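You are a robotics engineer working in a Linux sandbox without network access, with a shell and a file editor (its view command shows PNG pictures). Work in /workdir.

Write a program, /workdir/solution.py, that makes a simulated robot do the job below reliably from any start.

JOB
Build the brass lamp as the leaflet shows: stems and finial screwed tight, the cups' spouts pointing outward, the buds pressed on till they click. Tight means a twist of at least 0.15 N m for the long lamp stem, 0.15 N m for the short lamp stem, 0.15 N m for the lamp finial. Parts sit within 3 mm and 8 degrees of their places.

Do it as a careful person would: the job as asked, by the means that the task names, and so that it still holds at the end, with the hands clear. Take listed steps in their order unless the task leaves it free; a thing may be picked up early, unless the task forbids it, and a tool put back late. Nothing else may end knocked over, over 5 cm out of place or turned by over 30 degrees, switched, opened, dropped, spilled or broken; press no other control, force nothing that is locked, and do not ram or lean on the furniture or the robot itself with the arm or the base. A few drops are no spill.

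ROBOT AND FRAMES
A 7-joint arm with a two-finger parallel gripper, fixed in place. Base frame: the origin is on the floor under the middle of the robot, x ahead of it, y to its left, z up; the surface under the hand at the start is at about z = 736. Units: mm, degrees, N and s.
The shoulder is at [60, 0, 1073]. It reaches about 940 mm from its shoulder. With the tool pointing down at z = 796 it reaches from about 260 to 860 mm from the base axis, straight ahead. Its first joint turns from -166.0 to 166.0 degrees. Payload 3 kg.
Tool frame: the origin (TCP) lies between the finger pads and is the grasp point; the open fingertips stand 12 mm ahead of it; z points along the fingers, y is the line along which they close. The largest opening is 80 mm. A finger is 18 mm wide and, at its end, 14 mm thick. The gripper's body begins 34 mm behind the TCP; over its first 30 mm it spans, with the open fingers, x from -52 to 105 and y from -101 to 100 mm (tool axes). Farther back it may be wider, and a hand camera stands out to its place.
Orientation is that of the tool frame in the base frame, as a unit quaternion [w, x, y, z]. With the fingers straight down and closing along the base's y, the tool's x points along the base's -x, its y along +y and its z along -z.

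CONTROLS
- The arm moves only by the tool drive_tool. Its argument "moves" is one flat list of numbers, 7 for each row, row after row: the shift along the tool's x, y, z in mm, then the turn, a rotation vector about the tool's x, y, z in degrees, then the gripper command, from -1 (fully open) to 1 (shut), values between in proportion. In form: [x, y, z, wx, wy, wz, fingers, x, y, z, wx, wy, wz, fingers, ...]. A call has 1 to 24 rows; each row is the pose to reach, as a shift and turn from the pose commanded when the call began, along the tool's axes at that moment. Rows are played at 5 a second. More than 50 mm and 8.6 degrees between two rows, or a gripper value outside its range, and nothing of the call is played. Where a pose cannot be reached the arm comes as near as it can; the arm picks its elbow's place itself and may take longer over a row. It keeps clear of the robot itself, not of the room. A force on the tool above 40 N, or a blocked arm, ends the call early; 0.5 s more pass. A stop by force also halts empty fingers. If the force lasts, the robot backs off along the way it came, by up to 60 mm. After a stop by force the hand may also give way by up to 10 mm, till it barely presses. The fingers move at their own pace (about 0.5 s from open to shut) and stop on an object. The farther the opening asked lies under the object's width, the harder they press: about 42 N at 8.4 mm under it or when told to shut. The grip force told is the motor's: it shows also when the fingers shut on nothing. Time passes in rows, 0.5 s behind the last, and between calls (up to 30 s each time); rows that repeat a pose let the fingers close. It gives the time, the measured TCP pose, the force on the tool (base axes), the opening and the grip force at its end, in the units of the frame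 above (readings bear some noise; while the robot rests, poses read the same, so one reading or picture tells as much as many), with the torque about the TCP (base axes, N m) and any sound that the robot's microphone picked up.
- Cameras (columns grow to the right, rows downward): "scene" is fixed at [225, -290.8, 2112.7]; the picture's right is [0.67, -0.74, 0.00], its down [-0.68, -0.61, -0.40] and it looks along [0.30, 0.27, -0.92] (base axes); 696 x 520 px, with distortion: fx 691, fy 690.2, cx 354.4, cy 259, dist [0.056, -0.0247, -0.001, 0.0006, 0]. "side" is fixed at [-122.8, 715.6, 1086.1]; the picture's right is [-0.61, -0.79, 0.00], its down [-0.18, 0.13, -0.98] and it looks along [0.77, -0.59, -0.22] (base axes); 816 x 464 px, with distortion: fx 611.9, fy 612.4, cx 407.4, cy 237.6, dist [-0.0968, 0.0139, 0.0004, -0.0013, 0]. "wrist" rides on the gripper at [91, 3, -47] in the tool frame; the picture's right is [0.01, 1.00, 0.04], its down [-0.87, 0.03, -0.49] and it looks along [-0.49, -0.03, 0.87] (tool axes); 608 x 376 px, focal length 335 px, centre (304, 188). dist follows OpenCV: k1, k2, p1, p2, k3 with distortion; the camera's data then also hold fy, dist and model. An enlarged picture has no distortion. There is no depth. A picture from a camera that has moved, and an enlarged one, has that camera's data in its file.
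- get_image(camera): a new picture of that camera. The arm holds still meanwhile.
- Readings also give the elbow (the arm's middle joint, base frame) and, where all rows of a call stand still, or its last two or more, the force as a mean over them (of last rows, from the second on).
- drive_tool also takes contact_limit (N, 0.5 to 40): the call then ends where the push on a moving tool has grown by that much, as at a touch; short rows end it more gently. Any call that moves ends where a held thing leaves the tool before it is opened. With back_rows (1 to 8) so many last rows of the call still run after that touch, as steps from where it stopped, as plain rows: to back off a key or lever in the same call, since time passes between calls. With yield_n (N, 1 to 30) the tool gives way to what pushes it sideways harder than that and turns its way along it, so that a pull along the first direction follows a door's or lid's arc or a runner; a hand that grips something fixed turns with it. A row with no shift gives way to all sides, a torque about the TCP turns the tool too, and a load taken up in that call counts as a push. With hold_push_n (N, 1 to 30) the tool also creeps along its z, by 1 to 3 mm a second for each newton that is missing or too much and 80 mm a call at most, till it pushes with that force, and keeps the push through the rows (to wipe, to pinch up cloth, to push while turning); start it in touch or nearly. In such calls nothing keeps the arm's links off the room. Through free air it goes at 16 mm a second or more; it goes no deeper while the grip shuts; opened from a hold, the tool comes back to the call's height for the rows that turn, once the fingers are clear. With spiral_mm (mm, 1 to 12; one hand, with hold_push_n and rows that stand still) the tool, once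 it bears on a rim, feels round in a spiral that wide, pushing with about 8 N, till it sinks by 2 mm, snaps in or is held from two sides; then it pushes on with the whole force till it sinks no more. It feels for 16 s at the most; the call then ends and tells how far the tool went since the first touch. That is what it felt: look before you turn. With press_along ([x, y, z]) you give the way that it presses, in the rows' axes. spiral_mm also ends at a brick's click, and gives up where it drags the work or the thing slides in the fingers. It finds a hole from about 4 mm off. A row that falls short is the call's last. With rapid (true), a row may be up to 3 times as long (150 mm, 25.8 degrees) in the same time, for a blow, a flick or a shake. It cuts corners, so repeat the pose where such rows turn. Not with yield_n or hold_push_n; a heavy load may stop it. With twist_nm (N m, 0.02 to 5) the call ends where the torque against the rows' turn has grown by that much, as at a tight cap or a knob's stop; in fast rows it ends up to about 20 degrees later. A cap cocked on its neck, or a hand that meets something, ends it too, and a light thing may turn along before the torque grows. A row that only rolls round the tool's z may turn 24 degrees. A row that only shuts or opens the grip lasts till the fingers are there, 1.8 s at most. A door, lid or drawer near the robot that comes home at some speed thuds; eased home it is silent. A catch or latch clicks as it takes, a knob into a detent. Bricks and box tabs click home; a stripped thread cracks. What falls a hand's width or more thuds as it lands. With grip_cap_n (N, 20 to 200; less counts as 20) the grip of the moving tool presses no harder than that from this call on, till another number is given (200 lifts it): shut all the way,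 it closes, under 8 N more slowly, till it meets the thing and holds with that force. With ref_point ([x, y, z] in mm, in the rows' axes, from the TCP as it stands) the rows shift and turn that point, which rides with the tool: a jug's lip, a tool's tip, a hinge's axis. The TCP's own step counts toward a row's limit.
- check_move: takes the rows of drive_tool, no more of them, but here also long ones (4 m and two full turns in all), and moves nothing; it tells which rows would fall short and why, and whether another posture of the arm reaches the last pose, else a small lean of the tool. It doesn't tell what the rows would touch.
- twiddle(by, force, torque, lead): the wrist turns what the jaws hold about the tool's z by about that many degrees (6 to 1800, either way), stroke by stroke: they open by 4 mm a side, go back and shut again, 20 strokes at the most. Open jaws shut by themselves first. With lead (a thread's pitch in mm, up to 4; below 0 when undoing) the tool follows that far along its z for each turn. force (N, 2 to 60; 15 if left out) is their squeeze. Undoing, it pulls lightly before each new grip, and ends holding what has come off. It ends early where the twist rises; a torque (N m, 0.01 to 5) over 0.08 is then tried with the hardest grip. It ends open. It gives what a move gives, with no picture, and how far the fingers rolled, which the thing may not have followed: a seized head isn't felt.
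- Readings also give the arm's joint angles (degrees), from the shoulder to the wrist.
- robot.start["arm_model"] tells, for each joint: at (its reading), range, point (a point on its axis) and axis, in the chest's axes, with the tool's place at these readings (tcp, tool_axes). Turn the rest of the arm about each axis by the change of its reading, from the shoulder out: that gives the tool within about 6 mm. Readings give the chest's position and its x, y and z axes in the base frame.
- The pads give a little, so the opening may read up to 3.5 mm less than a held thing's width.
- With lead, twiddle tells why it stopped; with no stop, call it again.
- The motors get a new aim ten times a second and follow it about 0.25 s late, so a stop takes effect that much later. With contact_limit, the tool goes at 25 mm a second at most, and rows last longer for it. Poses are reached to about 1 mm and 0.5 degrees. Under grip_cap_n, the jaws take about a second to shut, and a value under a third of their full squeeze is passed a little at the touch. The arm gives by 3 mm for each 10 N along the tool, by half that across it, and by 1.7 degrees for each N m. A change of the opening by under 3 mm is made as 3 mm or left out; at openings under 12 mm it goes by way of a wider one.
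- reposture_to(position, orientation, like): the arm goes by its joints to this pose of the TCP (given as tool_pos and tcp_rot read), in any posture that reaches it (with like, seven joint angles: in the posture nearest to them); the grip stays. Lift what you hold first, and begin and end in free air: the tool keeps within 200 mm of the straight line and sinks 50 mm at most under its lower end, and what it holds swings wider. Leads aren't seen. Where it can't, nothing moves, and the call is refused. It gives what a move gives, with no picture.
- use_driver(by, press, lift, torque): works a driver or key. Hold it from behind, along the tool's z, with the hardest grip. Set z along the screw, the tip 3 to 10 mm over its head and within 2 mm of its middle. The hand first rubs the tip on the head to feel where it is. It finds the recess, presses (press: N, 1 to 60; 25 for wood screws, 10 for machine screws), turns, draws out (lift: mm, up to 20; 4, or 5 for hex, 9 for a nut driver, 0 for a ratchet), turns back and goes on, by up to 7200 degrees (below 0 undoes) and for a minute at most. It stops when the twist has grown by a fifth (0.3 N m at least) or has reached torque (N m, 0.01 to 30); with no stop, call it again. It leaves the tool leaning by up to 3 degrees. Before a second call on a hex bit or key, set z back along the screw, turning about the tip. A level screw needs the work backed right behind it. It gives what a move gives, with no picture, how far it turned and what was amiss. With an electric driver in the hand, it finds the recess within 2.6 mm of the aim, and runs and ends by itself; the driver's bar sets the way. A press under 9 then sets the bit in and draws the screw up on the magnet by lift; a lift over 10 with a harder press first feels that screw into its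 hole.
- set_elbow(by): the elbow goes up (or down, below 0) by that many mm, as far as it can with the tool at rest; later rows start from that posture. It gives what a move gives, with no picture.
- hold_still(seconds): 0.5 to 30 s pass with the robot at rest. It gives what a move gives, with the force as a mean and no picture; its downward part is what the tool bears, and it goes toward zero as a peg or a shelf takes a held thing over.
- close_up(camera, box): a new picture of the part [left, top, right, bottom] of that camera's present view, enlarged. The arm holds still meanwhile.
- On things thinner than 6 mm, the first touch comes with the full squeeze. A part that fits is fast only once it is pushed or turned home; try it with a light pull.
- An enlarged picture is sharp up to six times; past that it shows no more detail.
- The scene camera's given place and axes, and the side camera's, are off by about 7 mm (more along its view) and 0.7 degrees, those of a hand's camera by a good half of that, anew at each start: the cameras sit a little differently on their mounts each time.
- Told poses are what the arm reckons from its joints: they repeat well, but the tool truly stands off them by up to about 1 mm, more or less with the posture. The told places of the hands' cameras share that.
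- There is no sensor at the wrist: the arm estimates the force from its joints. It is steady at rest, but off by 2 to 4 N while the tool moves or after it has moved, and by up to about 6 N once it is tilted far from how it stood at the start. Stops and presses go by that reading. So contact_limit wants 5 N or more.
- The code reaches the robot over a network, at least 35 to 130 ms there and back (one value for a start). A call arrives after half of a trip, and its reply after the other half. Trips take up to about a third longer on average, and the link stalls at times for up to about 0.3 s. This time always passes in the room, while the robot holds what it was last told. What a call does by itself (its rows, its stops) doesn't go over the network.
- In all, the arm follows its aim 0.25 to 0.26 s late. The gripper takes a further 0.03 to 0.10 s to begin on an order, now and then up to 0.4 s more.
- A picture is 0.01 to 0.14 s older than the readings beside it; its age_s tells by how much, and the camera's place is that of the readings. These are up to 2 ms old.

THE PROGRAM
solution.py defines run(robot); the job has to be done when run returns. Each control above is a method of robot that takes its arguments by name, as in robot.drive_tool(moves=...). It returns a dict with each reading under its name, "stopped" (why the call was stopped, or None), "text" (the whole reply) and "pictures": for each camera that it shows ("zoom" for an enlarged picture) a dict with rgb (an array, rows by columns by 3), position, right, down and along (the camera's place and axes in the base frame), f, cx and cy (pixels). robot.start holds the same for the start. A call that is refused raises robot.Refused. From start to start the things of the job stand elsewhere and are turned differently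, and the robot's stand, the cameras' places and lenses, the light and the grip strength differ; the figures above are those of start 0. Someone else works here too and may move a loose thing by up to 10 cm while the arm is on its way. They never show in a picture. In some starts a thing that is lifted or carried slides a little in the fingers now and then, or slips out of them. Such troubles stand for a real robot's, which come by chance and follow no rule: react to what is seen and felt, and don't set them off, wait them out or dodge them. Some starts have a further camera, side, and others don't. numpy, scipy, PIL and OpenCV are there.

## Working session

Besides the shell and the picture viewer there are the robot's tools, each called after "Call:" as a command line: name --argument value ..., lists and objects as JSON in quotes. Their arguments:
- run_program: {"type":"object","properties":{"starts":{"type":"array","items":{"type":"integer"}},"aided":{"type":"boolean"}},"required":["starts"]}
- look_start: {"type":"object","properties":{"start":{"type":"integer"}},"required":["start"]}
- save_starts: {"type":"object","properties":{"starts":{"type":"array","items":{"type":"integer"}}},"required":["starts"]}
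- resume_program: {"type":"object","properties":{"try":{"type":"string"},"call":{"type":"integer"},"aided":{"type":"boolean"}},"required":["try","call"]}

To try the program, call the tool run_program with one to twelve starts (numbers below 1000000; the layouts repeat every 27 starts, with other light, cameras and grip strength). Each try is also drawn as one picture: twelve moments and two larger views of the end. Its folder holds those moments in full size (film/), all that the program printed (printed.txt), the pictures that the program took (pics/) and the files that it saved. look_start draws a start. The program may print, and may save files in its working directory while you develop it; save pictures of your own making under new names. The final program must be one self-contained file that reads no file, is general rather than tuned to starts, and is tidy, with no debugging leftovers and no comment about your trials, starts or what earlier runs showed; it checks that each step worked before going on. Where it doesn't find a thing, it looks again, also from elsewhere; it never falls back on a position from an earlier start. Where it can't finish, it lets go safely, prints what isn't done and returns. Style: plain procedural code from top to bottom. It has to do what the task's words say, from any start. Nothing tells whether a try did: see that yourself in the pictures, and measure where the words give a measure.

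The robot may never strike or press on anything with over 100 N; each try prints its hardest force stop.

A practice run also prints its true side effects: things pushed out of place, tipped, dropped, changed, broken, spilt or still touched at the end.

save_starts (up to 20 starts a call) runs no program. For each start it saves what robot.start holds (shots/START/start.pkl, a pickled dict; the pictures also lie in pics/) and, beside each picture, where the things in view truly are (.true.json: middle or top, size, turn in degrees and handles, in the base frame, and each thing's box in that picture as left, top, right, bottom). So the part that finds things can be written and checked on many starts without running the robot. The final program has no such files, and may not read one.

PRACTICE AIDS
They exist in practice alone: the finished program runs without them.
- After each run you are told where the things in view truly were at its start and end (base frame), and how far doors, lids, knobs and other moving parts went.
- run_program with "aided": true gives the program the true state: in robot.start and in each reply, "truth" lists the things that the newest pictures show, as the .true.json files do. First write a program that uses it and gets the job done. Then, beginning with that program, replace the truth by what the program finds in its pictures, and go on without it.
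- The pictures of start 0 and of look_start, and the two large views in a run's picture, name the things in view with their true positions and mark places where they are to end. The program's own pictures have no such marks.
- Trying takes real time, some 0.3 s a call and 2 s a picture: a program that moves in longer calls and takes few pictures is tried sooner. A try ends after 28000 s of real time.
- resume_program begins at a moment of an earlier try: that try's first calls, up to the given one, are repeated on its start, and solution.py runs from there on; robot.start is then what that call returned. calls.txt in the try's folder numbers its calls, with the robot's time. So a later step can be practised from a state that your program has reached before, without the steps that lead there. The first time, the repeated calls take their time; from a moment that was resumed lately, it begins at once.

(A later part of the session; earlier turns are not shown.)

```bash
cd /workdir && cat src/b_arm.py
```

```text
# ---------------------------------------------------------------- the arm's model

def learn_arm(start):
    model = start["arm_model"]
    arm = {key: np.array(model[key], float) for key in ("at", "range", "point", "axis", "tcp")}
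    arm["axis"] = unit(arm["axis"])
    arm["tool"] = Rotation.from_matrix(np.array(model["tool_axes"]).T).as_matrix()
    arm["chest"] = np.array(start["chest position"], float)
    S["arm"] = arm
    S["shoulder"] = arm["chest"] + arm["point"][0]


def bearing(p):
    return heading(p[..., :2] - S["shoulder"][:2])


def reach_of(p):
    return apart(p, S["shoulder"])


def forward(q):
    """Tool poses, joint places and joint axes for rows of joint angles."""
    arm = S["arm"]
    R = np.tile(np.eye(3), (len(q), 1, 1))
    t = np.tile(arm["chest"], (len(q), 1))
    places, axes = [], []
    for j in range(7):
        places.append(R @ arm["point"][j] + t)
        axes.append(R @ arm["axis"][j])
        R = R @ Rotation.from_rotvec(np.outer(q[:, j] - arm["at"][j], arm["axis"][j]), degrees=True).as_matrix()
        t = places[-1] - R @ arm["point"][j]
    return R @ arm["tcp"] + t, R @ arm["tool"], np.stack(places, 1), np.stack(axes, 1)


def inverse(P, R, near=None):
    """Elbow-up joint angles for tool poses, and whether each is reached with the joints off their stops."""
    P, R = np.reshape(P, (-1, 3)), np.reshape(R, (-1, 3, 3))
    low = np.maximum(S["arm"]["range"][:, 0] + [8, 8, 8, 27, 8, 8, 16], [-360, -360, -25, -360, -100, -360, -360])
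    high = np.minimum(S["arm"]["range"][:, 1] - [8, 8, 8, 10, 8, 8, 16], [360, 360, 25, 360, 100, 360, 360])
    q = np.tile([0.0, 30, 0, 100, 0, 45, 0], (len(P), 1))
    q[:, 0] = heading(P - 207 * R[:, :, 2] - S["shoulder"])
    yaw = np.degrees(np.arctan2(R[:, 1, 0] + R[:, 0, 1], R[:, 0, 0] - R[:, 1, 1]))
    middle = (low[6] + high[6]) / 2
    q[:, 6] = middle + wrap(q[:, 0] - yaw + 180 - middle)
    if near is not None:
        q[:] = near
    for _ in range(40):
        q = np.clip(q, low, high)
        p, r, places, axes = forward(q)
        error = np.hstack([(P - p) / 300, Rotation.from_matrix(R @ r.transpose(0, 2, 1)).as_rotvec()])
        if np.abs(error).max() < 2e-4:
            break
        Jt = np.concatenate([np.cross(axes, p[:, None] - places) / 300, axes], 2)
        step = (Jt @ np.linalg.solve(Jt.transpose(0, 2, 1) @ Jt + 2e-3 * np.eye(6), error[..., None]))[..., 0]
        q = q + np.degrees(step) / np.maximum(1, np.abs(step).max(1, keepdims=True) / 0.3)
    return np.clip(q, low, high), np.linalg.norm(error, axis=1) < 2e-3


def finger_blocks(opening, shut_to=None):
    """The fingers in the tool frame, with the room they sweep as they shut to a width."""
    h = opening / 2
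    inner = h if shut_to is None else shut_to / 2
    one = [box((-9, 9), (inner, h + 14), (12, -7)),
           np.vstack([box((-9, 9), (inner + 7, h + 14), (-5,)), box((-11, 11), (inner + 12, h + 26), (-20,))]),
           box((-11, 11), (inner + 12, h + 26), (-20, -34))]
    return one + [block * [1, -1, 1] for block in one]


def skin(blocks, spacing):
    """Points all over the faces of some eight-cornered blocks."""
    points = []
    for block in blocks:
        corners = block.reshape(2, 2, 2, 3)
        shares = [np.linspace(0, 1, int(np.linalg.norm(np.diff(corners, axis=k), axis=-1).max() / spacing) + 2)
                  for k in range(3)]
        grid = np.einsum("ai,bj,ck,abcd->ijkd", *[np.array([1 - s, s]) for s in shares], corners)
        outside = np.ones(grid.shape[:3], bool)
        outside[1:-1, 1:-1, 1:-1] = False
        points.append(grid[outside])
    return np.vstack(points)


# The gripper's body, its plug, the camera and the camera's bracket, in the tool frame.
HAND = skin([np.vstack([box((-22, 22), (-102, 102), (-34,)), box((-32, 32), (-102, 102), (-98,))]),
             box((-53, -29), (-22, 22), (-45, -81)),
             np.array([[x, y, z] for y in (-14, 17) for x, z in ((75, -64), (98, -47), (89, -82), (112, -67))], float),
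             np.vstack([box((30,), (-10, 13), (-90, -105)), box((80,), (-10, 13), (-66, -80))])], 10)


def wrist_points(q):
    """Points on the underside of the wrist and the forearm, for rows of joint angles."""
    p, R, places, axes = forward(q)
    centres = [p - back * R[:, :, 2] for back in (145, 200, 245)]
    centres += [places[:, 5] - back * axes[:, 4] + aside * axes[:, 5]
                for back, aside in ((0, 0), (0, 80), (90, 20), (90, 70), (180, 0), (180, 45), (270, 0))]
    ball = np.vstack([ring(44, -30, 12), ring(24, -52, 7), [[0, 0, -57]]])
    return (np.stack(centres, 1)[:, :, None] + ball).reshape(len(q), -1, 3)


# ---------------------------------------------------------------- the map of heights over the table

CELL = 1.5
GRID = 1400
WALL = 255
CROWN = 112
PEG_TOP = 19


def cells(points):
    return (points[..., :2] - S["shoulder"][:2]) / CELL + GRID / 2


def at_cells(grid, points):
    index = np.clip(cells(points) + 0.5, 0, GRID - 1).astype(np.int32)
    return grid[index[..., 1], index[..., 0]]


def cell_places(mask):
    flat = (np.argwhere(mask)[:, ::-1] - GRID / 2) * CELL + S["shoulder"][:2]
    return np.column_stack([flat, np.full(len(flat), S["table"])])


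def blank():
    return np.zeros((GRID, GRID), np.uint8)


def distance_to(mask):
    return CELL * cv2.distanceTransform((mask == 0).astype(np.uint8), cv2.DIST_L2, 5)


def stamped(pieces):
    """A map that holds, under each convex piece, the height of its top."""
    heights = blank()
    for piece in sorted(pieces, key=lambda piece: piece[:, 2].max()):
        top = int(np.clip(np.ceil(piece[:, 2].max() - S["table"]), 1, WALL))
        cv2.fillConvexPoly(heights, cv2.convexHull(np.round(cells(piece)).astype(np.int32)), top)
    return heights


def draw_map(without=None, finished=False):
    """Maps what the hand has to keep off. The lamp's crown has a layer of its own, as there is room beneath it."""
    pieces = [piece for part in S["parts"] if part is not without for piece in pieces_of(part)]
    crown = []
    if S["lamp"]:
        lamp = pieces_of(S["lamp"])
        if finished:
            lamp += [S["lamp"]["p"] + piece for piece in lathe([(45, 55)], [(15, 0), (15, 207)], [(104, 158)])]
        for piece in lamp:
            (crown if piece[:, 2].min() > S["table"] + CROWN else pieces).append(piece)
    pegs = np.minimum(cv2.dilate(S["pegs"], disc(1)), S["floor"]) * PEG_TOP
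    S["map"] = {0: (np.maximum.reduce([S["floor"], pegs, S["leaflets"], S["walls"], stamped(pieces)]), stamped(crown))}


def headroom(points, gap, beneath=False):
    """How far each set of points stays above everything that lies within `gap` beside them."""
    if gap not in S["map"]:
        S["map"][gap] = [cv2.dilate(layer, disc(round(gap / CELL))) for layer in S["map"][0]]
    low, crown = S["map"][gap]
    z = points[..., 2] - S["table"]
    top = np.maximum(at_cells(low, points), at_cells(crown, points) * ((z > CROWN - gap) | (not beneath)))
    return np.where(top == WALL, -1, z - top).min(-1)


def hand_fits(P, R, fingers, gap=1.5, beneath=False):
    return ((headroom(placed(fingers, P, R), gap, beneath) > 0.8)
            & (headroom(placed(HAND, P, R), 2 * gap + 4.5, beneath) > 4.5))


def arm_fits(P, R):
    """Joint angles for tool poses, and whether the arm gets there with its wrist clear."""
    q, reached = inverse(P, R)
    return q, reached & (headroom(wrist_points(q), 21) > 10)


# ---------------------------------------------------------------- moving

def note(reply):
    """Keeps the readings of a reply."""
    w, x, y, z = reply["tcp_rot"]
    S["p"] = np.array(reply["tool_pos"], float)
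    S["R"] = Rotation.from_quat([x, y, z, w]).as_matrix()
    S["aim"] = (S["p"], S["R"])
    S["q"] = np.array(reply["joint angles"], float)
    S["opening"] = reply["opening"]
    S["heard"] += str(reply.get("heard") or "")
    return reply


def play(poses, rest=0, **options):
    """Drives through the poses and stands still for `rest` more rows.

    Rows count from the commanded pose, which isn't told: S["aim"] follows it, corrected by the readings.
    """
    poses = list(poses) + [poses[-1]] * rest
    fingers = np.clip(1 - S["jaws"] / 40, -1, 1)
    for first in range(0, len(poses), 24):
        p0, R0 = S["aim"]
        rows = []
        for p, R in poses[first:first + 24]:
            rows += [*(R0.T @ (p - p0)), *Rotation.from_matrix(R0.T @ R).as_rotvec(degrees=True), fingers]
        reply = note(S["robot"].drive_tool(moves=[float(v) for v in rows], **options))
        if S["held"] and S["opening"] < 8:
            raise RuntimeError(f"the {S['held']['kind']} left the fingers")
        if reply["stopped"] and not options:
            raise RuntimeError(f"a move was cut short: {reply['stopped']}")
        if reply["stopped"]:
            break
        if np.linalg.norm(S["p"] - p) < 4 and angle_between(S["R"], R) < 2 and "hold_push_n" not in options:
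            S["aim"] = between((p, R), (S["p"], S["R"]), 0.35 if np.linalg.norm(p - p0) > 2 else 0)
    return reply


def rows_between(start, end, step=40.0):
    count = int(max(np.linalg.norm(end[0] - start[0]) / step, angle_between(start[1], end[1]) / 7.5)) + 1
    return [between(start, end, (k + 1) / count) for k in range(count)]


def line(p, R=None, step=40.0, rest=0, **options):
    """Moves the tool straight to a pose, by at most `step` a row."""
    return play(rows_between(S["aim"], (p, S["aim"][1] if R is None else R), step), rest, **options)


def feel_to(p, R=None, step=5.0):
    """Moves straight and slowly, and tells whether a touch ended the move."""
    return bool(line(p, R, step, contact_limit=7)["stopped"])


def set_jaws(opening):
    S["jaws"] = opening
    play([S["aim"]], rest=1)


def route(p, R, z):
    """Rows that go up to a height, across as the joints would and down to a pose; None if that way isn't free."""
    p0, R0 = S["aim"]
    first = inverse(np.append(p0[:2], max(p0[2], z)), R0, S["q"])[0]
    last = inverse(np.append(p[:2], max(p[2], z)), R)[0]
    q = first + np.linspace(0, 1, 800)[:, None] * (last - first)
    P, Q = forward(q)[:2]
    steps = np.maximum(np.linalg.norm(np.diff(P, axis=0), axis=1) / 45, angle_between(Q[:-1], Q[1:]) / 7.5)
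    rows = np.append(0, np.cumsum(steps))
    stops = np.searchsorted(rows, np.linspace(0, rows[-1], 2 * int(rows[-1]) + 3))
    body = [HAND, skin(finger_blocks(max(S["jaws"], S["opening"])), 10)]
    if S["held"]:
        body.append(points_of(S["held"])[::3])
    if (headroom(placed(np.vstack(body), P[stops], Q[stops]), 21).min() < 18
            or headroom(wrist_points(q[stops]), 21).min() < 20):
        return None
    across = [(P[i], Q[i]) for i in stops[::2]]
    return rows_between((p0, R0), across[0]) + across[1:] + rows_between(across[-1], (p, R))


def travel(p, R):
    """Goes to a pose by the lowest free way."""
    for height in (0, 80, 130, 190, 250, 300, 350):
        poses = route(p, R, S["table"] + height)
        if poses:
            break
    else:
        raise RuntimeError("the hand finds no free way")
    play(poses)
    if abs(S["q"][2]) > 25:
        note(S["robot"].set_elbow(by=300))
        line(p, R)
    if np.linalg.norm(S["p"] - p) > 5 or angle_between(S["R"], R) > 3:
        raise RuntimeError("the arm fell short of a pose")
```

```bash
cd /workdir && cat src/c_see.py
```

```text
# ---------------------------------------------------------------- seeing

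def yellowness(rgb):
    """High on brass, about zero on the table and negative on the mats, in light and shade alike."""
    soft = cv2.GaussianBlur(np.asarray(rgb, np.float32), (0, 0), 0.7)
    return np.log((soft[..., 1] + 4) / (soft[..., 2] + 4))


def make_view(picture):
    """A picture of the hand camera with its place and a `level` that is positive on brass."""
    tone = yellowness(picture["rgb"])
    near = cv2.dilate((tone > 0.42).astype(np.uint8), disc(7))
    far = (1 - near).astype(np.float32)
    ground = cv2.blur(tone * far, (5, 5)) / np.maximum(cv2.blur(far, (5, 5)), 1e-3)
    ground = cv2.dilate(ground[tuple(distance_transform_edt(near, return_distances=False, return_indices=True))], disc(7))
    axes = np.column_stack([picture["right"], picture["down"], picture["along"]])
    view = {"rgb": np.asarray(picture["rgb"], np.uint8),
            "level": tone - np.where(near, ground + 0.25 * (0.85 - ground), 0.42).astype(np.float32),
            "told": (np.array(picture["position"], float), Rotation.from_matrix(axes).as_matrix()),
            "f": picture["f"], "centre": np.array([picture["cx"], picture["cy"]]) - 0.5,
            "held": [in_hand()] if S["held"] else []}
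    #D view["tool"] = (S["p"], S["R"])
    place_view(view)
    fingers = silhouette(view, finger_blocks(S["opening"]), S["p"], S["R"])
    view["hidden"] = view["fingers"] = cv2.dilate(fingers, disc(int(view["f"] / 70)))
    return view


def hide(views, parts):
    """Marks what these parts, the fingers and what they hold cover in the views."""
    for view in views:
        mask = np.zeros_like(view["fingers"])
        for part in parts + view["held"]:
            if shows(view, middle_of(part), -130):
                mask |= silhouette(view, SHAPES[part["kind"]], part["p"], part["R"])
        view["hidden"] = view["fingers"] | cv2.dilate(mask, disc(int(view["f"] / 140) + 1))


def shows(view, point, margin=0.0):
    """Whether a point lies inside a view by a margin in mm."""
    depth = (point - view["eye"]) @ view["axes"][:, 2]
    pixel = project(view, point)
    return depth > 20 and min(*pixel, *(view["level"].shape[::-1] - pixel)) * depth / view["f"] > margin


def place_view(view):
    """Applies the camera's calibration to the place that was told for a view."""
    position, axes = view["told"]
    view["eye"] = position + axes @ S["fix"][:3]
    view["axes"] = axes @ Rotation.from_rotvec(S["fix"][3:]).as_matrix()


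def project(view, points):
    d = (points - view["eye"]) @ view["axes"]
    return d[..., :2] / np.maximum(d[..., 2:], 1.0) * view["f"] + view["centre"]


def rays_of(view, pixels):
    flat = (np.asarray(pixels, float) - view["centre"]) / view["f"]
    return np.concatenate([flat, np.ones_like(flat[..., :1])], -1) @ view["axes"].T


def onto_plane(view, pixels, z):
    """Where the rays through some pixels meet the level plane at height z."""
    rays = rays_of(view, pixels)
    return view["eye"] + rays * (z - view["eye"][2]) / np.minimum(rays[..., 2:], -0.05)


def fill_hull(mask, pixels):
    order = cv2.convexHull(pixels.astype(np.float32), returnPoints=False)[:, 0]
    cv2.fillConvexPoly(mask, np.round(np.clip(pixels[order], -3e4, 3e4) * 16).astype(np.int32), 1, shift=4)
    return order


def silhouette(view, pieces, p, R):
    mask = np.zeros(view["level"].shape, np.uint8)
    for piece in pieces:
        fill_hull(mask, project(view, piece @ R.T + p))
    return mask


def outline(view, pieces, p, R):
    """Points of a shape that lie on its visible outline, their pixels and their outward normals."""
    mask = np.zeros(view["level"].shape, np.uint8)
    spacing = np.clip(1.2 * view["f"] / np.linalg.norm(p - view["eye"]), 1.5, 5)
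    points, normals = [], []
    for piece in pieces:
        world = piece @ R.T + p
        pixels = project(view, world)
        order = fill_hull(mask, pixels)
        order = np.append(order, order[0])
        sides = np.diff(pixels[order], axis=0)
        lengths = np.linalg.norm(sides, axis=1) + 1e-9
        ends = np.cumsum(lengths)
        along = np.arange(spacing / 2, min(ends[-1], 8000), spacing)
        k = np.searchsorted(ends, along)
        back = ((ends[k] - along) / lengths[k])[:, None]
        points.append(world[order[k]] * back + world[order[k + 1]] * (1 - back))
        normals.append(sides[k, ::-1] * [1, -1] / lengths[k, None])
    points, normals = np.vstack(points), np.vstack(normals)
    pixels = project(view, points)
    u, v = np.round(pixels + 2 * normals).astype(int).T
    keep = (u > 3) & (u < mask.shape[1] - 4) & (v > 3) & (v < mask.shape[0] - 4)
    keep[keep] = (mask | view["hidden"])[v[keep], u[keep]] == 0
    return points[keep], pixels[keep], normals[keep]


def outline_errors(view, pieces, p, R, reach):
    """How far (mm) the nearest edge of brass lies outside each outline point; infinite where there is none.

    Also gives how each outline point moves with the shape's pose and with the camera's calibration.
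    """
    points, pixels, normals = outline(view, pieces, p, R)
    if not len(points):
        return np.zeros(0), np.zeros((0, 12))
    d = (points - view["eye"]) @ view["axes"]
    scale = np.maximum(d[:, 2], 20) / view["f"]
    span = np.ceil(reach / scale.mean()) + 1
    steps = np.arange(-span, span + 1)
    probes = (pixels[:, None] + steps[:, None] * normals[:, None]).astype(np.float32)
    level = cv2.remap(view["level"], probes[..., 0], probes[..., 1], cv2.INTER_LINEAR, borderMode=cv2.BORDER_REPLICATE)
    edge = (level[:, :-1] > 0) & (level[:, 1:] <= 0)
    at = np.where(edge, steps[:-1] - 0.5 + level[:, :-1] / np.where(edge, level[:, :-1] - level[:, 1:], 1), np.inf)
    errors = at[np.arange(len(at)), np.abs(at).argmin(1)] * scale
    in_camera = np.column_stack([normals, -(normals * d[:, :2]).sum(1) / np.maximum(d[:, 2], 20)])
    in_base = in_camera @ view["axes"].T
    return errors, np.hstack([in_base, np.cross(points - p, in_base), -in_camera, -np.cross(d, in_camera)])


def fit(pieces, p, R, views, hold, reaches=(6, 4, 3, 2, 1.5, 1.5), calibrate=False):
    """Moves a shape until its outline lies on the brass's edges in all the views.

    `hold` is a 6 x 6 stiffness that ties the shift and the turn to the pose given.
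    With `calibrate` the camera's place on the hand is fitted as well.
    """
    p0, R0 = p, R
    size = 12 if calibrate else 6
    stiffness = np.diag([0] * 6 + [1e-3] * 3 + [100.0] * 3)[:size, :size]
    stiffness[:6, :6] = hold
    for reach in reaches:
        errors, slopes = map(np.concatenate, zip(*[outline_errors(v, pieces, p, R, reach) for v in views]))
        found = np.isfinite(errors)
        if found.sum() < 12:
            break
        errors, slopes = errors[found], slopes[found, :size]
        weighted = slopes.T / (1 + (4 * errors / reach) ** 2) * len(views) / len(errors)
        pull = np.concatenate([p0 - p, Rotation.from_matrix(R0 @ R.T).as_rotvec(), -S["fix"]])[:size]
        change = np.linalg.solve(weighted @ slopes + stiffness, weighted @ errors + stiffness @ pull)
        p, R = p + change[:3], Rotation.from_rotvec(change[3:6]).as_matrix() @ R
        if calibrate:
            S["fix"] = S["fix"] + change[6:]
            for view in views:
                place_view(view)
    return p, R


def agreement(part, views):
    """How well (0 to 1) the visible outline of a part lies on edges of brass."""
    marks = []
    for view in views:
        blur = 0.6 + 0.7 * np.linalg.norm(part["p"] - view["eye"]) / view["f"]
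        errors = outline_errors(view, SHAPES[part["kind"]], part["p"], part["R"], 3 * blur)[0]
        marks += list(np.exp(-0.5 * (errors / blur) ** 2))
    return sum(marks) / max(len(marks), 30)


FREE = np.diag([1e-5, 1e-5, 1e-3, 0.3, 0.3, 0.05])
UPRIGHT = np.diag([1e-5, 1e-5, 1e-5, 1e7, 1e7, 0.05])
RESTING = np.diag([1e-5, 1e-5, 0.05, 1e7, 1e7, 0.05])


def camera_at(p, R):
    """A view without a picture: what the hand camera would take in with the tool at this pose."""
    position, axes = S["mount"]
    view = {"told": (p + R @ position, R @ axes), "f": S["lens"][0], "centre": S["lens"][1]}
    place_view(view)
    return view


def learn_camera(picture):
    axes = np.column_stack([picture["right"], picture["down"], picture["along"]])
    S["mount"] = (S["R"].T @ (picture["position"] - S["p"]), S["R"].T @ Rotation.from_matrix(axes).as_matrix())
    S["lens"] = (picture["f"], np.array([picture["cx"], picture["cy"]]))
    S["frame"] = np.array(np.shape(picture["rgb"])[1::-1], float)
    S["fix"] = np.zeros(6)


def look(points=None, margin=8.0):
    """Takes a picture with the hand camera, enlarged round the given points."""
    if points is not None:
        camera = camera_at(S["p"], S["R"])
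        pixels = project(camera, points)
        pad = margin * camera["f"] / np.linalg.norm(points.mean(0) - camera["eye"])
        low, high = np.clip([pixels.min(0) - pad, pixels.max(0) + pad], 0, S["frame"])
        half = S["frame"] / 2 * max(((high - low) / S["frame"]).max(), 0.2)
        if half[0] < 0.48 * S["frame"][0]:
            middle = np.clip((low + high) / 2, half, S["frame"] - half)
            corners = [int(round(v)) for v in (*(middle - half), *(middle + half))]
            return make_view(S["robot"].close_up(camera="wrist", box=corners)["pictures"]["zoom"])
    return make_view(S["robot"].get_image(camera="wrist")["pictures"]["wrist"])


def aim(target, R, distance):
    """The tool position from which the camera, turned so, looks straight at a point."""
    position, axes = S["mount"]
    return target - R @ (position + distance * axes[:, 2])
```

```bash
cd /workdir && cat src/d_find.py
```

```text
# ---------------------------------------------------------------- finding things

def blueness(rgb):
    soft = cv2.GaussianBlur(np.asarray(rgb, np.float32), (0, 0), 0.8)
    return np.log((soft[..., 2] + 4) / (soft[..., 0] + 4))


def mat_bearings(picture):
    """The directions, right and left, between which the scene camera shows the blue mats."""
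    view = {"eye": np.array(picture["position"], float), "f": picture["f"],
            "axes": np.column_stack([picture["right"], picture["down"], picture["along"]]),
            "centre": np.array([picture["cx"], picture["cy"]])}
    blue = blueness(picture["rgb"])
    mask = cv2.erode((blue > np.median(blue) + 0.5).astype(np.uint8), disc(3))
    points = onto_plane(view, np.argwhere(mask)[:, ::-1], S["table"])
    points = points[(reach_of(points) > 330) & (reach_of(points) < 950)]
    return np.percentile(bearing(points), [2, 98]) if len(points) > 100 else bearing(S["p"]) + np.array([-25, 25])


def from_above(view, image, height):
    """An image of a view, laid on the map as if it showed the level at this height over the table."""
    origin = np.append(S["shoulder"][:2] - GRID / 2 * CELL, S["table"] + height)
    lens = np.array([[view["f"], 0, view["centre"][0]], [0, view["f"], view["centre"][1]], [0, 0, 1]])
    homography = lens @ view["axes"].T @ np.column_stack([[CELL, 0, 0], [0, CELL, 0], origin - view["eye"]])
    return cv2.warpPerspective(image.astype(np.float32), homography, (GRID, GRID),
                               flags=cv2.INTER_LINEAR | cv2.WARP_INVERSE_MAP)


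def find_mats(views):
    """Maps the mats, and the pegs that stand on them, as far as the views show them."""
    seen, blue, marked = np.zeros((3, GRID, GRID), np.float32)
    for view in views:
        bare = 1 - (cv2.dilate((view["level"] > 0).astype(np.uint8), disc(2)) | view["fingers"])
        mat = (blueness(view["rgb"]) > S["mat tone"]).astype(np.uint8)
        weight = from_above(view, bare, MAT_HEIGHT) * from_above(view, bare, 0) * view["axes"][2, 2] ** 4
        seen += weight
        blue += weight * np.minimum(from_above(view, mat, MAT_HEIGHT), from_above(view, mat, 0))
        light = view["rgb"][..., 2]
        contrast = np.abs(cv2.GaussianBlur(light, (0, 0), 1) / (cv2.medianBlur(light, 15) + 0.1) - 1)
        marked += weight * from_above(view, contrast * cv2.erode(mat * bare, disc(3)), MAT_HEIGHT + 3)
    fresh = seen > 0.1
    S["blue"][fresh] = (blue > 0.6 * seen)[fresh]
    S["pegs"][fresh] = (marked > 0.07 * seen + 0.03)[fresh]
    S["floor"] = blank()
    solid = cv2.morphologyEx(S["blue"], cv2.MORPH_OPEN, disc(3))
    for edge in cv2.findContours(solid, cv2.RETR_EXTERNAL, cv2.CHAIN_APPROX_SIMPLE)[0]:
        if cv2.contourArea(edge) * CELL ** 2 > 15000 and np.linalg.norm(edge.mean((0, 1)) - GRID / 2) * CELL < 900:
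            cv2.fillConvexPoly(S["floor"], np.round(cv2.boxPoints(cv2.minAreaRect(edge))).astype(np.int32), MAT_HEIGHT)


def raised_points(views):
    """Points above the table, from features that neighbouring views share."""
    sift = cv2.SIFT_create(contrastThreshold=0.012)
    features = []
    for view in views:
        grey = cv2.normalize(cv2.cvtColor(view["rgb"], cv2.COLOR_RGB2GRAY), None, 0, 255, cv2.NORM_MINMAX)
        keys, codes = sift.detectAndCompute(grey, 1 - cv2.dilate(view["fingers"], disc(6)))
        if len(keys) > 1:
            rays = rays_of(view, np.array([key.pt for key in keys]))
            features.append((view["eye"], unit(rays), codes))
    points = [np.zeros((0, 3))]
    for (eye, rays, codes), (other_eye, other_rays, other_codes) in zip(features, features[1:]):
        matches = cv2.BFMatcher(crossCheck=True).match(codes, other_codes)
        a, b = rays[[m.queryIdx for m in matches]], other_rays[[m.trainIdx for m in matches]]
        across = np.cross(a, b)
        distance = (np.cross(other_eye - eye, b) * across).sum(1) / (across ** 2).sum(1)
        meet = (np.abs(unit(across) @ (other_eye - eye)) < 3) & (distance > 200) & (distance < 1000)
        points.append((eye + a * distance[:, None])[meet])
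    points = np.vstack(points)
    return points[points[:, 2] > S["table"] + 20]


def steep_sheet(points):
    """Which of the points make up the largest unbroken steep plane among them."""
    trios = points[np.random.default_rng(0).integers(len(points), size=(3000, 3))]
    normals = unit(np.cross(trios[:, 1] - trios[:, 0], trios[:, 2] - trios[:, 0]) + 1e-9)
    on_plane = np.abs(normals @ points.T - (normals * trios[:, 0]).sum(1, keepdims=True)) < 8
    members = np.flatnonzero(on_plane[np.argmax(on_plane.sum(1) * (np.abs(normals[:, 2]) < 0.75))])
    gaps = np.linalg.norm(points[members, None] - points[members], axis=2)
    dense = (gaps < 50).sum(1) > 5
    groups = connected_components((gaps < 95) & dense & dense[:, None])[1]
    return members[groups == np.bincount(groups).argmax()]


def find_leaflets(views):
    """Maps the leaflets that lean behind and beside the mats."""
    points = raised_points(views)
    slices = []
    #D S["dbg"] = []
    while len(points) > 40:
        members = steep_sheet(points)
        sheet, points = points[members], np.delete(points, members, 0)
        if len(sheet) < 40:
            break
        middle = sheet.mean(0)
        normal = np.linalg.svd(sheet - middle, full_matrices=False)[2][2]
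        normal *= np.sign(normal @ (S["shoulder"] - middle))
        along = unit(np.cross(UP, normal))
        slope = np.cross(normal, along) / np.cross(normal, along)[2]
        spread = (sheet - middle) @ along
        edge = middle + np.outer([spread.min() - 30, spread.max() + 30], along) + slope * (S["table"] - middle[2])
        behind = edge + 250 * np.cross(UP, along)
        #D S["dbg"].append((len(sheet), round(np.degrees(np.arcsin(normal[2]))), round(np.ptp(spread)), round(sheet[:, 2].max() - S["table"])))
        if np.ptp(spread) > 120 and abs(normal[2]) < 0.75:
            top = sheet[:, 2].max() - S["table"] + 80
            slices += [np.vstack([edge + z * slope + 6 * UP, behind]) for z in np.arange(0, top, 6)]
    S["leaflets"] = stamped(slices)


def resting_turns(kind):
    """Lists of the ways in which a part may rest: one list for each side that it can rest on."""
    sweep, step = {"branch": (72, 6), "bowl": (72, 18), "cup": (360, 30)}.get(kind, (1, 1))
    if kind == "lamp" and len(S["built"]) > STEPS.index("branch"):
        sweep, step = 360, 6
    sides = [[turn("z", yaw) for yaw in range(0, sweep, step)]]
    if kind in THREADED or kind == "bud":
        sides.append([turn("ZY", [yaw, 90]) for yaw in range(0, 360, 15)])
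    return sides


def patches(view):
    """Pixel boxes and areas (mm2) of the brass that nothing accounts for, and their places on the table."""
    mask = cv2.morphologyEx((view["level"] > 0) & (1 - view["hidden"]), cv2.MORPH_OPEN, disc(1))
    found = []
    for x, y, w, h, area in cv2.connectedComponentsWithStats(mask)[2][1:]:
        pixel = np.array([x + w / 2, y + h / 2])
        place = onto_plane(view, pixel, S["table"] + 13)
        scale = (place - view["eye"]) @ view["axes"][:, 2] / view["f"]
        size = max(w, h) * scale
        if area > 30 and area * scale ** 2 > 90 and size < 500 and reach_of(place) < 1000:
            if at_cells(S["leaflets"], place) < 25 and at_cells(S["off mats"], place) < S["search"]:
                found.append({"view": view, "pixel": pixel, "place": place, "scale": scale, "size": size,
                              "area": area * scale ** 2, "whole": shows(view, place, 0.4 * size + 2)})
    return found


def guesses(patch, kinds):
    """Parts whose silhouettes resemble a patch of brass, the likeliest first."""
    view = patch["view"]
    grain = max(0.7, patch["size"] / 70)
    zoom, side = patch["scale"] / grain, int((1.5 * patch["size"] + 24) / grain)
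    offset = side / 2 - zoom * patch["pixel"]
    evidence = np.sign(view["level"]) * (1 - view["hidden"])
    evidence = cv2.warpAffine(evidence, np.column_stack([zoom * np.eye(2), offset]), (side, side))
    window = dict(view, f=view["f"] * zoom, centre=zoom * view["centre"] + offset, level=evidence)
    found = []
    for kind in kinds:
        for turns in resting_turns(kind):
            tried = []
            for R in turns:
                part = {"kind": kind, "p": np.zeros(3), "R": R}
                part["p"][2] = S["table"] + at_cells(S["floor"], patch["place"]) - points_of(part)[:, 2].min()
                middle = middle_of(part)
                part["p"] += onto_plane(view, patch["pixel"], middle[2]) - middle
                pixels = project(view, points_of(part))
                part["p"] += middle_of(part) - onto_plane(view, (pixels.min(0) + pixels.max(0)) / 2, middle[2])
                mask = silhouette(window, SHAPES[kind], part["p"], R)
                if not 0.25 < mask.sum() * grain ** 2 / patch["area"] < 2.2:
                    break
                outer = cv2.dilate(mask, disc(3)) - mask
                inner = mask - cv2.erode(mask, disc(3))
                template = (mask / mask.sum() + inner / max(inner.sum(), 1)) / 4 - outer / max(outer.sum(), 1) / 2
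                x, y, w, h = cv2.boundingRect(outer | mask)
                scores = cv2.matchTemplate(evidence, template[y:y + h, x:x + w].astype(np.float32), cv2.TM_CCORR)
                _, score, _, corner = cv2.minMaxLoc(scores)
                middle = middle_of(part)
                part["p"] += onto_plane(window, project(window, middle) + corner - (x, y), middle[2]) - middle
                tried.append(dict(part, score=score))
            tried.sort(key=lambda part: -part["score"])
            found += tried[:1] + [part for part in tried if angle_between(part["R"], tried[0]["R"]) > 100][:1]
    return sorted(found, key=lambda part: -part["score"])


def refit(part, views, reaches=(6, 4, 3, 3, 2, 2, 1.5)):
    """The part as the views show it, level on the table or a mat if that suits them, with its score."""
    pieces = SHAPES[part["kind"]]
    p, R = fit(pieces, part["p"], part["R"], views, FREE, reaches)
    side = 90 * round(tilt_of(R) / 90)
    if side == 90 and part["kind"] != "cup":
        R = turn("ZY", [heading(R[:, 2]), tilt_of(R)])
    best = dict(part, p=p, R=R)
    best["score"] = agreement(best, views)
    if abs(tilt_of(R) - side) < (25 if part["kind"] == "bud" else 0 if side == 90 else 12):
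        level = dict(part, p=p, R=turn("ZY", [heading(R[:, 1]) - 90, side]))
        level["p"] = p + middle_of(best) - middle_of(level)
        height = points_of(level)[:, 2].min() - S["table"]
        level["p"][2] += MAT_HEIGHT * (height > MAT_HEIGHT / 2) - height
        level["p"], level["R"] = fit(pieces, level["p"], level["R"], views, RESTING, (3, 2, 1.5))
        level["score"] = agreement(level, views)
        if level["score"] > best["score"] - 0.06:
            best = level
    return best


def best_views(point, views):
    showing = [view for view in views if shows(view, point, 5)]
    return sorted(showing, key=lambda view: np.linalg.norm(point - view["eye"]) / view["f"])[:5]


def best_spin(part, views, spins):
    """The part, turned about its axis by that one of the angles which suits the views best."""
    return max((dict(part, R=part["R"] @ turn("z", spin)) for spin in spins), key=lambda spun: agreement(spun, views))


def take_stock(views, centre, radius):
    """Brings the list of loose parts up to date round a place. Gives the places of brass that it can't make out."""
    for part in [part for part in S["parts"] if apart(middle_of(part), centre) < radius]:
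        showing = best_views(middle_of(part), views)
        hide(showing, everything_but(part))
        if not covered(part, showing):
            part.update(refit(part, showing))
            if not credible(part):
                #D log("forget", part)
                forget(part)
                S["stale"] = True
    hide(views, everything_but(None))
    waiting = [patch for view in views for patch in patches(view)
               if apart(patch["place"], centre) < radius and confirmed(patch, views)]
    waiting.sort(key=lambda patch: (not patch["whole"], patch["scale"] / patch["size"]))
    puzzles = []
    for patch in waiting:
        showing = best_views(patch["place"], views)
        hide(showing + [patch["view"]], everything_but(None))
        for rest in patches(patch["view"]):
            tries = sum(apart(place, rest["place"]) < 25 for place in puzzles)
            if apart(rest["place"], patch["place"]) > patch["size"] / 2 or tries > 2:
                continue
            part = recognise(rest, showing)
            if part:
                S["parts"].append(part)
            else:
                puzzles.append(rest["place"])
    return thinned([place for place in puzzles
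                    if all(apart(points_of(part), place).min() > 15 for part in everything_but(None))], 50)


def recognise(patch, views):
    """The part that a patch of brass shows, if at least two views bear it out."""
    likely = guesses(patch, sorted(set(STEPS[len(S["built"]):])))
    fitted = [refit(part, views) for part in likely[:5] if part["score"] > max(0.45, likely[0]["score"] - 0.13)]
    fitted = [refit(best_spin(part, views, range(0, 360, 10)), views) if part["kind"] == "cup" else part
              for part in fitted]
    #D log("  recognise", patch["place"].round(), [(p["kind"], round(tilt_of(p["R"])), round(float(p["score"]), 2)) for p in fitted], len(views))
    return max((part for part in fitted if credible(part) and not covered(part, views)),
               key=lambda part: part["score"], default=None)


def credible(part):
    return part["score"] > 0.62 and -4 < points_of(part)[:, 2].min() - S["table"] < MAT_HEIGHT + 8


def confirmed(patch, views):
    """Whether most views of its place show brass there."""
    votes = []
    for view in best_views(patch["place"], views):
        x, y = project(view, patch["place"]).astype(int)
        r = int((6 + patch["size"] / 4) * view["f"] / np.linalg.norm(patch["place"] - view["eye"]))
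        window = np.s_[max(y - r, 0):y + r + 1, max(x - r, 0):x + r + 1]
        if not view["fingers"][y, x]:
            votes.append(((view["level"][window] > 0) & (view["hidden"][window] == 0)).mean() > 0.08)
    return len(votes) > 0 and np.mean(votes) > 0.55


def covered(part, views):
    """Whether fewer than two views show the better half of a part."""
    masks = [silhouette(view, SHAPES[part["kind"]], part["p"], part["R"]) for view in views]
    return sum(2 * int((mask & view["hidden"]).sum()) < mask.sum() for mask, view in zip(masks, views)) < 2


def everything_but(part):
    return [other for other in S["parts"] + [S["lamp"]] if other and other is not part]


def forget(part):
    S["parts"] = [other for other in S["parts"] if other is not part]


def find_lamp(views):
    """Looks for the lamp, as far as it is built, anywhere in the views."""
    hide(views, [])
    large = sorted((patch for view in views for patch in patches(view) if patch["area"] > 7000),
                   key=lambda patch: (not patch["whole"], patch["scale"]))
    likely = [part for patch in large[:8] for part in guesses(patch, ["lamp"])[:1]]
    best = max(likely, key=lambda part: part["score"], default=None)
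    if not best or best["score"] < 0.45:
        return False
    p, R = fit(SHAPES["lamp"], best["p"], best["R"], best_views(best["p"], views), UPRIGHT, (16, 12, 8, 6, 4, 3))
    S["lamp"] = dict(best, p=p, R=R)
    return True


def table_point(azimuth, reach):
    return np.append(S["shoulder"][:2], S["table"]) + reach * toward(azimuth)


def go_and_look(target, pitch, distance, around=0, points=None):
    """Looks at a place from a direction, from farther off where need be. Gives a list of one view or none."""
    R = hand_down(bearing(target) + 180 + around, tilt_of(S["mount"][1]) - pitch)
    for extra in (0, 45, 90):
        p = aim(target, R, distance + extra)
        if arm_fits(p, R)[1][0] and headroom(placed(np.vstack([HAND, *finger_blocks(80, 0)]), p, R), 21) > 25:
            travel(p, R)
            return [look(points, 15)]
    return []


def look_over(targets):
    """Views of some places on the table, the nearest place first."""
    targets, views, last = list(targets), [], S["p"]
    while targets:
        last = targets.pop(int(np.argmin([np.linalg.norm(target - last) for target in targets])))
        views += go_and_look(last, np.interp(reach_of(last), [400, 590, 750, 900], [5, 20, 33, 50]), 300)
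    return views


def lookouts(nearest, farthest):
    """Places, a picture's overlap apart, that lie so far off the mats and what is between them."""
    targets = np.array([table_point(azimuth, reach) for reach in (300, 420, 580, 740, 880)
                        for azimuth in bearing(S["lamp"]["p"]) + np.degrees(np.arange(-4.5, 5) * 160 / reach)])
    off = at_cells(S["off mats"], targets) + 70 * (np.abs(reach_of(targets) - 580) > 200)
    return targets[(off >= nearest) & (off < farthest)]


def overview():
    """Views across the table from the robot's side: a far row and a near row."""
    azimuths = np.linspace(S["bearings"][0] + 10, S["bearings"][1] - 10, 6)
    if abs(bearing(S["p"]) - azimuths[0]) > abs(bearing(S["p"]) - azimuths[-1]):
        azimuths = azimuths[::-1]
    far = [view for azimuth in azimuths for view in go_and_look(table_point(azimuth, 730), 52, 490)]
    return far + [view for azimuth in azimuths[-2:0:-1] for view in go_and_look(table_point(azimuth, 560), 32, 430)]


def calibrate():
    """Learns the hand camera's true place and the table's height from views all round the foot."""
    lamp = S["lamp"]
    rounds = ((0, 48, 260), (-75, 33, 220), (0, 4, 240), (0, 33, 380), (80, 10, 230), (160, 33, 220))
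    views = [view for around, pitch, distance in rounds
             for view in go_and_look(lamp["p"], pitch, distance, around, points_of(lamp))]
    lamp["p"] = fit(SHAPES["foot"], lamp["p"], lamp["R"], views, UPRIGHT, (12, 10, 8, 6, 4, 3, 2, 1.5, 1.5), True)[0]
    #D log("calibrated", lamp["p"], S["fix"][:3], np.degrees(S["fix"][3:]), np.array([agreement(lamp, [view]) for view in views]))
    if len(views) < 4 or min(agreement(lamp, [view]) for view in views) < 0.5:
        S["fix"] = np.zeros(6)
        raise RuntimeError("the views of the foot disagree")
    S["table"] = lamp["p"][2]
    S["calibrated"] = True


def missing():
    """The kinds of part of which too few are known."""
    known = [part["kind"] for part in S["parts"] + S["built"]]
    return [kind for kind in SEATS if known.count(kind) < STEPS.count(kind)]


def survey():
    """Finds the lamp, the leaflets, the mats and the loose parts, looking farther and closer while any is missing."""
    S["jaws"], S["search"] = 80, 170
    draw_map(finished=True)
    views = overview()
    find_leaflets(views)
    if not find_lamp(views):
        S["bearings"] = S["bearings"] + [-8, 8]
        raise RuntimeError("the lamp's foot isn't to be seen")
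    draw_map()
    if S["calibrated"]:
        check_lamp(look_from_above(), range(-8, 9, 4))
    else:
        calibrate()
        for view in views:
            place_view(view)
        find_leaflets(views)
    tones = np.concatenate([blueness(view["rgb"])[(view["level"] < 0) & (view["fingers"] == 0)] for view in views[-4:]])
    S["mat tone"] = np.percentile(tones, [35, 95]).mean()
    find_mats(views)
    S["off mats"] = distance_to(stamped([np.vstack([cell_places(S["floor"]), points_of(S["lamp"])])]))
    views += look_over(lookouts(0, 70))
    find_mats(views)
    settle_stock(views)
    if missing():
        S["search"] = 400
        settle_stock(views + look_over(lookouts(70, 260)))
    if not S["walls"].any():
        things = [cell_places(S["floor"]), S["shoulder"] + ring(150, 0)] + [part["p"] for part in S["parts"]]
        S["walls"][distance_to(stamped([np.vstack(things)])) > 150] = WALL
    S["stale"] = False
    #D log("STOCK", missing(), *[f"\n   {p['kind']} {p['p']} r={reach_of(p['p']):.0f} tilt={tilt_of(p['R']):.0f} {p['score']:.2f}" for p in S["parts"]])


def settle_stock(views):
    """Takes stock of the whole table, and has a closer look at what stays unclear."""
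    puzzles = take_stock(views, S["shoulder"], np.inf)
    #D log("puzzles", puzzles)
    for place in sorted(puzzles, key=lambda place: at_cells(S["off mats"], place))[:6]:
        if missing():
            draw_map()
            pitch = np.interp(reach_of(place), [400, 750, 900], [15, 33, 50])
            closer = [view for around in (-35, 0, 35) for view in go_and_look(place, pitch + abs(around) / 4, 230, around)]
            take_stock(closer, place, 70)
```

```bash
cd /workdir && cat src/e_plan.py
```

```text
# ---------------------------------------------------------------- planning

# On an upright part: the height of the fingertips, and the part's width between the pads.
UPRIGHT_GRIPS = {"dish": (7, 22), "long stem": (50, 25.7), "branch": (10, 24.2), "short stem": (29.5, 23.9),
                 "cup": (3, 39.9), "bud": (5.5, 14.8), "bowl": (8.5, 22), "finial": (15, 26.6)}
# On a lying part: places along its axis, the best first, each with the width there.
LYING_GRIPS = {"long stem": ((29, 29.6), (57.6, 25.7)), "short stem": ((27, 23.6), (43, 23.9)),
               "finial": ((26.4, 26.6),), "bud": ((11.5, 14.8),)}
# How crooked a part may be let go of and still rock upright.
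CROOKED = {"long stem": 12, "short stem": 15, "finial": 17, "bud": 20}
BACK = 110


def grip_pose(origin, frame, yaw, lean):
    """The tool pose with the pads over a frame's origin and the fingertips' lowest edge level with it."""
    a = np.radians(lean)
    anchor = np.array([-9 * np.sin(2 * a), 0, 12])
    R = frame @ hand_down(yaw, lean)
    return origin + frame[:, 2] * (9 - abs(anchor[0])) * abs(np.sin(a)) - R @ anchor, R


def upright_grasps(part):
    """Grasps from above. `regrasps` tells how often the part has to be set down before it can be mounted."""
    kind, grasps = part["kind"], []
    height, width = UPRIGHT_GRIPS[kind]
    frame = part["R"] if kind == "cup" else part["R"] @ turn("z", -heading(part["R"][:, 0]))
    for yaw, lean, higher in product(range(0, 360, 12), (0, 20, -20, 30, -30, 44), (0, 3, 6.5)):
        if (higher and kind in ("dish", "bowl")) or (kind == "branch" and not 0 <= lean <= 30):
            continue
        if kind == "cup" and abs(wrap(yaw, 180)) > 36:
            continue
        p, R = grip_pose(part["p"] + (height + higher) * frame[:, 2], frame, yaw, lean)
        ready = 0 <= lean <= 30 * (kind in FLAT) and tilt_of(frame) < 6 and (higher < 6 or kind == "cup")
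        if ready and kind == "cup":
            ready = len(S["built"]) < STEPS.index("cup") or bool(mountings(moved(part, -R.T @ p, R.T)))
        if kind != "bud" or higher < 6:
            grasps.append({"p": p, "R": R, "width": width, "regrasps": int(not ready),
                           "cost": abs(lean) / 2 + 6 * higher + (kind == "cup") * abs(wrap(yaw, 180)) / 2})
    return grasps


def standing_lean(held):
    """The hand's lean at which a held part's axis points up."""
    return np.degrees(np.arctan2(held["R"][0, 2], -held["R"][2, 2]))


def standing_stances(held):
    """The hand's turns that stand a held part on the bare table, each with how crooked that leaves it."""
    needed = standing_lean(held)
    if abs(needed) > 75 or abs(held["R"][1, 2]) > 0.2:
        return []
    points, fingers, stances = points_of(held), np.vstack(finger_blocks(20)), []
    for crooked in np.linspace(0, CROOKED.get(held["kind"], 20), 9):
        lean = needed - np.sign(needed) * crooked
        R = hand_down(0, lean)
        if -38 < lean < 54 and min((HAND @ R[2]).min() - 6.5, (fingers @ R[2]).min() - 1.2) > (points @ R[2]).min():
            stances.append((R, crooked))
    return stances[:2]


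def lying_grasps(part):
    """Grasps of a lying part. With the fingers leaning toward its base, one turn of the hand stands it up."""
    kind, axis, grasps = part["kind"], part["R"][:, 2], []
    level = turn("ZY", [heading(axis) + 180, 90 - tilt_of(part["R"])])
    stances = [(0, lean) for lean in (48, 43, 30, 15, 0, -15, -28)]
    stances += [(180, lean) for lean in (-32, -28, -15, 0, 15, 30, 44)]
    for rank, (along, width) in enumerate(LYING_GRIPS[kind]):
        depths = (5.5, 4, 2.5) if kind == "bud" else (9, 6, 3.5, 2)
        for (yaw, lean), roll, depth in product(stances, (0, 10, -10, 18, -18), depths):
            frame = level @ turn("x", roll)
            p, R = grip_pose(part["p"] + along * axis - depth * frame[:, 2], frame, yaw, lean)
            stands = standing_stances(moved(part, -R.T @ p, R.T)) if depth > 3 else []
            grasps.append({"p": p, "R": R, "width": width, "regrasps": 1 if stands else 2,
                           "cost": (stands[0][1] if stands else abs(lean) / 2) + abs(roll) + 100 / depth + 40 * rank})
    if kind in ("bud", "finial"):
        length = 2 * np.linalg.norm(middle_of(part) - part["p"])
        yaws = range(15, 360, 15) if kind == "bud" else (90, 270)
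        for yaw, lean in product(yaws, (0, 20, 32, 44)):
            p, R = grip_pose(middle_of(part) - 5.5 * UP, turn("z", heading(axis)), yaw, lean)
            grasps.append({"p": p, "R": R, "width": length + 1, "regrasps": 2,
                           "cost": 60 + abs(lean) / 2 + abs(wrap(yaw, 180)) / 3})
    return grasps


def way_out(p, R):
    """Where the tool waits before it takes a part at a pose, and where it carries it to first."""
    return p + 15 * UP - BACK * R[..., 2]


def rated(options):
    """Those of the tool poses where hand and arm have room, the cheapest first, each with its jaws' opening."""
    fitting = []
    for width in {option["width"] for option in options}:
        left = [option for option in options if option["width"] == width]
        for spare, gap, cost in ((12, 6, 0), (12, 3, 10), (7, 3, 20), (7, 1.5, 45)):
            if left:
                P, R = (np.array([option[key] for option in left]) for key in ("p", "R"))
                fits = hand_fits(P, R, skin(finger_blocks(width + spare, width), 4), gap, beneath=True)
                fitting += [dict(option, jaws=width + spare, cost=option["cost"] + cost)
                            for option in compress(left, fits)]
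                left = list(compress(left, ~fits))
    if not fitting:
        return []
    P, R = (np.array([option[key] for option in fitting]) for key in ("p", "R"))
    q, fits = arm_fits(P, R)
    fits &= arm_fits(way_out(P, R), R)[1]
    for share in (0.2, 0.4, 0.6, 0.8, 1):
        fits &= hand_fits(P + share * (way_out(P, R) - P), R, skin(finger_blocks(30), 10), 3, beneath=share < 1)
    costs = np.maximum(np.abs(q[:, 6] + 45) - 100, 0) / 3 + np.abs(q[:, 4]) / 8 + angle_between(R, S["R"]) / 15
    for p, failed in S["failed"]:
        costs += 70 * ((np.linalg.norm(P - p, axis=1) < 15) & (angle_between(R, failed) < 30))
    fitting = [dict(option, cost=option["cost"] + cost) for option, cost in zip(fitting, costs)]
    return sorted(compress(fitting, fits), key=lambda option: option["cost"])


def best_grasp(part, most_regrasps=2, like=None):
    """The best grasp that the present map allows, or None. One that is turned like a former plan is preferred."""
    grasps = lying_grasps(part) if tilt_of(part["R"]) > 50 and part["kind"] in LYING_GRIPS else upright_grasps(part)
    for grasp in grasps:
        grasp["cost"] += 100 * grasp["regrasps"] - 40 * bool(like and angle_between(like["R"], grasp["R"]) < 8)
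    found = []
    for regrasps in range(most_regrasps + 1):
        if not found or found[0]["cost"] > 100 * regrasps:
            found += rated([grasp for grasp in grasps if grasp["regrasps"] == regrasps])[:1]
    return min(found, key=lambda grasp: grasp["cost"], default=None)


def plan_grasp(part, finished=False, like=None):
    draw_map(part, finished)
    return best_grasp(part, like=like)


def free_spots(radius):
    """Level places on or near the mats with room for a part of this radius, the best first."""
    spots = np.array([table_point(azimuth, reach) for reach in range(370, 720, 15)
                      for azimuth in bearing(S["lamp"]["p"]) + np.arange(-70, 70, 1.5)])
    room = at_cells(distance_to(S["map"][0][0] > S["floor"]), spots) - radius
    level = at_cells(distance_to(cv2.morphologyEx(S["floor"], cv2.MORPH_GRADIENT, disc(1))), spots)
    off_lamp, off_mats = apart(spots, S["lamp"]["p"]), at_cells(S["off mats"], spots)
    costs = (np.abs(reach_of(spots) - 520) / 5 + apart(spots, S["p"]) / 20
             - np.minimum(room, 100) - np.minimum(level, 50) - np.minimum(off_lamp, 240) / 2)
    allowed = (room > 20) & (level > min(radius + 8, 50)) & (off_lamp > 200) & (off_mats < np.where(off_lamp < 330, 130, 50))
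    spots[:, 2] += at_cells(S["floor"], spots)
    return thinned(spots[allowed][np.argsort(costs[allowed])], 50)[:14]


def plan_set_down():
    """A tool pose that leaves the held part, upright if possible, where it can be taken again to better effect.

    With no room anywhere, the part goes back to where it was.
    """
    held = S["held"]
    draw_map(finished=True)
    stances = [(R, 0, 0, 4 * crooked) for R, crooked in standing_stances(held)]
    stances += [(held["taken"][1], drop, 1, 300 + 20 * drop) for drop in (0, 3, 8)]
    options = []
    for stance, drop, regrasps, cost in stances:
        part = moved(held, np.zeros(3), stance)
        base = np.append((middle_of(part) if regrasps else part["p"])[:2], points_of(part)[:, 2].min() - drop)
        for rank, spot in enumerate(free_spots(apart(points_of(part), base).max())):
            for spin in turn("z", np.arange(0, 360, 20)[:, None]):
                options.append({"p": spot - spin @ base, "R": spin @ stance, "width": S["opening"] + 2, "spot": spot,
                                "regrasps": regrasps, "cost": cost + 3 * rank})
    options = rated(options)
    for option in options[:60]:
        if best_grasp(as_left(option), option["regrasps"]):
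            return option
    p, R = held["taken"]
    part = moved(held, p, R)
    spot = np.append(middle_of(part)[:2], points_of(part)[:, 2].min())
    return options[0] if options else {"p": p, "R": R, "spot": spot, "jaws": S["opening"] + 9}


def as_left(option):
    """The held part as it will rest once it is set down."""
    part = moved(S["held"], option["p"], option["R"])
    if tilt_of(part["R"]) < 30:
        part.update(p=np.append(part["p"][:2], option["spot"][2]), R=turn("z", heading(part["R"][:, 0])))
    else:
        middle = middle_of(part)
        part["R"] = turn("ZY", [heading(part["R"][:, 2]), 90])
        part["p"] += middle - middle_of(part)
        part["p"][2] += option["spot"][2] - points_of(part)[:, 2].min()
    return part


def free_places(kind):
    """Where a part of this kind may still go, in the lamp's frame. The bowl's corners lie between the arms."""
    seat = SEATS[kind][0] * UP
    if kind not in ("cup", "bud"):
        return [{"kind": kind, "p": seat, "R": turn("z", 36 * (kind == "bowl"))}]
    places = [{"kind": kind, "p": seat + PIN_CIRCLE * toward(72 * k), "R": turn("z", 72 * k)} for k in range(5)]
    return [place for place in places if not any(np.allclose(place["p"], part["p"]) for part in S["built"])]


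def mount_pose(place, held):
    """The tool pose that has a held part at its place on the lamp."""
    target = on_lamp(place)
    R = hand_down(0, standing_lean(held) if held["kind"] in FLAT else 0)
    R = turn("z", heading(target["R"][:, 0]) - heading(R @ held["R"][:, 0])) @ R
    return target["p"] - R @ held["p"], R


def mountings(held):
    """The places, each turned as it may be, to which the arm can bring a held part, the easiest first.

    At the branch's arms the camera has to be on the outside, away from the stem.
    """
    kind, options = held["kind"], []
    for place, spin in product(free_places(kind), range(0, 360, PERIODS.get(kind, 12))):
        spun = dict(place, R=turn("z", spin) @ place["R"])
        p, R = mount_pose(spun, held)
        inward = abs(wrap(heading(R[:, 0]) - heading(on_lamp(place)["R"][:, 0]))) * (kind in ("cup", "bud"))
        if inward < 42:
            options.append((spun, p, R, inward))
    if not options:
        return []
    places, P, R, inward = zip(*options)
    q, reached = arm_fits(P, R)
    return [places[k] for k in np.argsort(np.abs(q[:, 6]) / 4 + inward) if reached[k]]


def choose_part():
    """The part to take next, and its grasp.

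    While the lamp is still low, the parts that it would shut in come first.
    If no part of the kind that is due can be taken, one of its neighbours has to make room.
    """
    kind = STEPS[len(S["built"])]
    if kind == "long stem":
        for part in sorted(S["parts"], key=lambda part: apart(middle_of(part), S["lamp"]["p"])):
            if part["kind"] != kind and "taken" not in part and apart(middle_of(part), S["lamp"]["p"]) < 260:
                now, later = plan_grasp(part), plan_grasp(part, finished=True)
                if now and (not later or later["cost"] > now["cost"] + 60):
                    return part, now
    due = [part for part in S["parts"] if part["kind"] == kind]
    if not due:
        raise RuntimeError(f"no {kind} is to be found")
    plans = [(part, grasp) for part in due if (grasp := plan_grasp(part))]
    if plans:
        return min(plans, key=lambda plan: plan[1]["cost"])
    for part in sorted(S["parts"], key=lambda part: apart(points_of(part), middle_of(due[0])).min()):
        if apart(points_of(part), middle_of(due[0])).min() < 100 and (grasp := plan_grasp(part)):
            return part, grasp
    raise RuntimeError(f"the hand can't get at the {kind}")
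```

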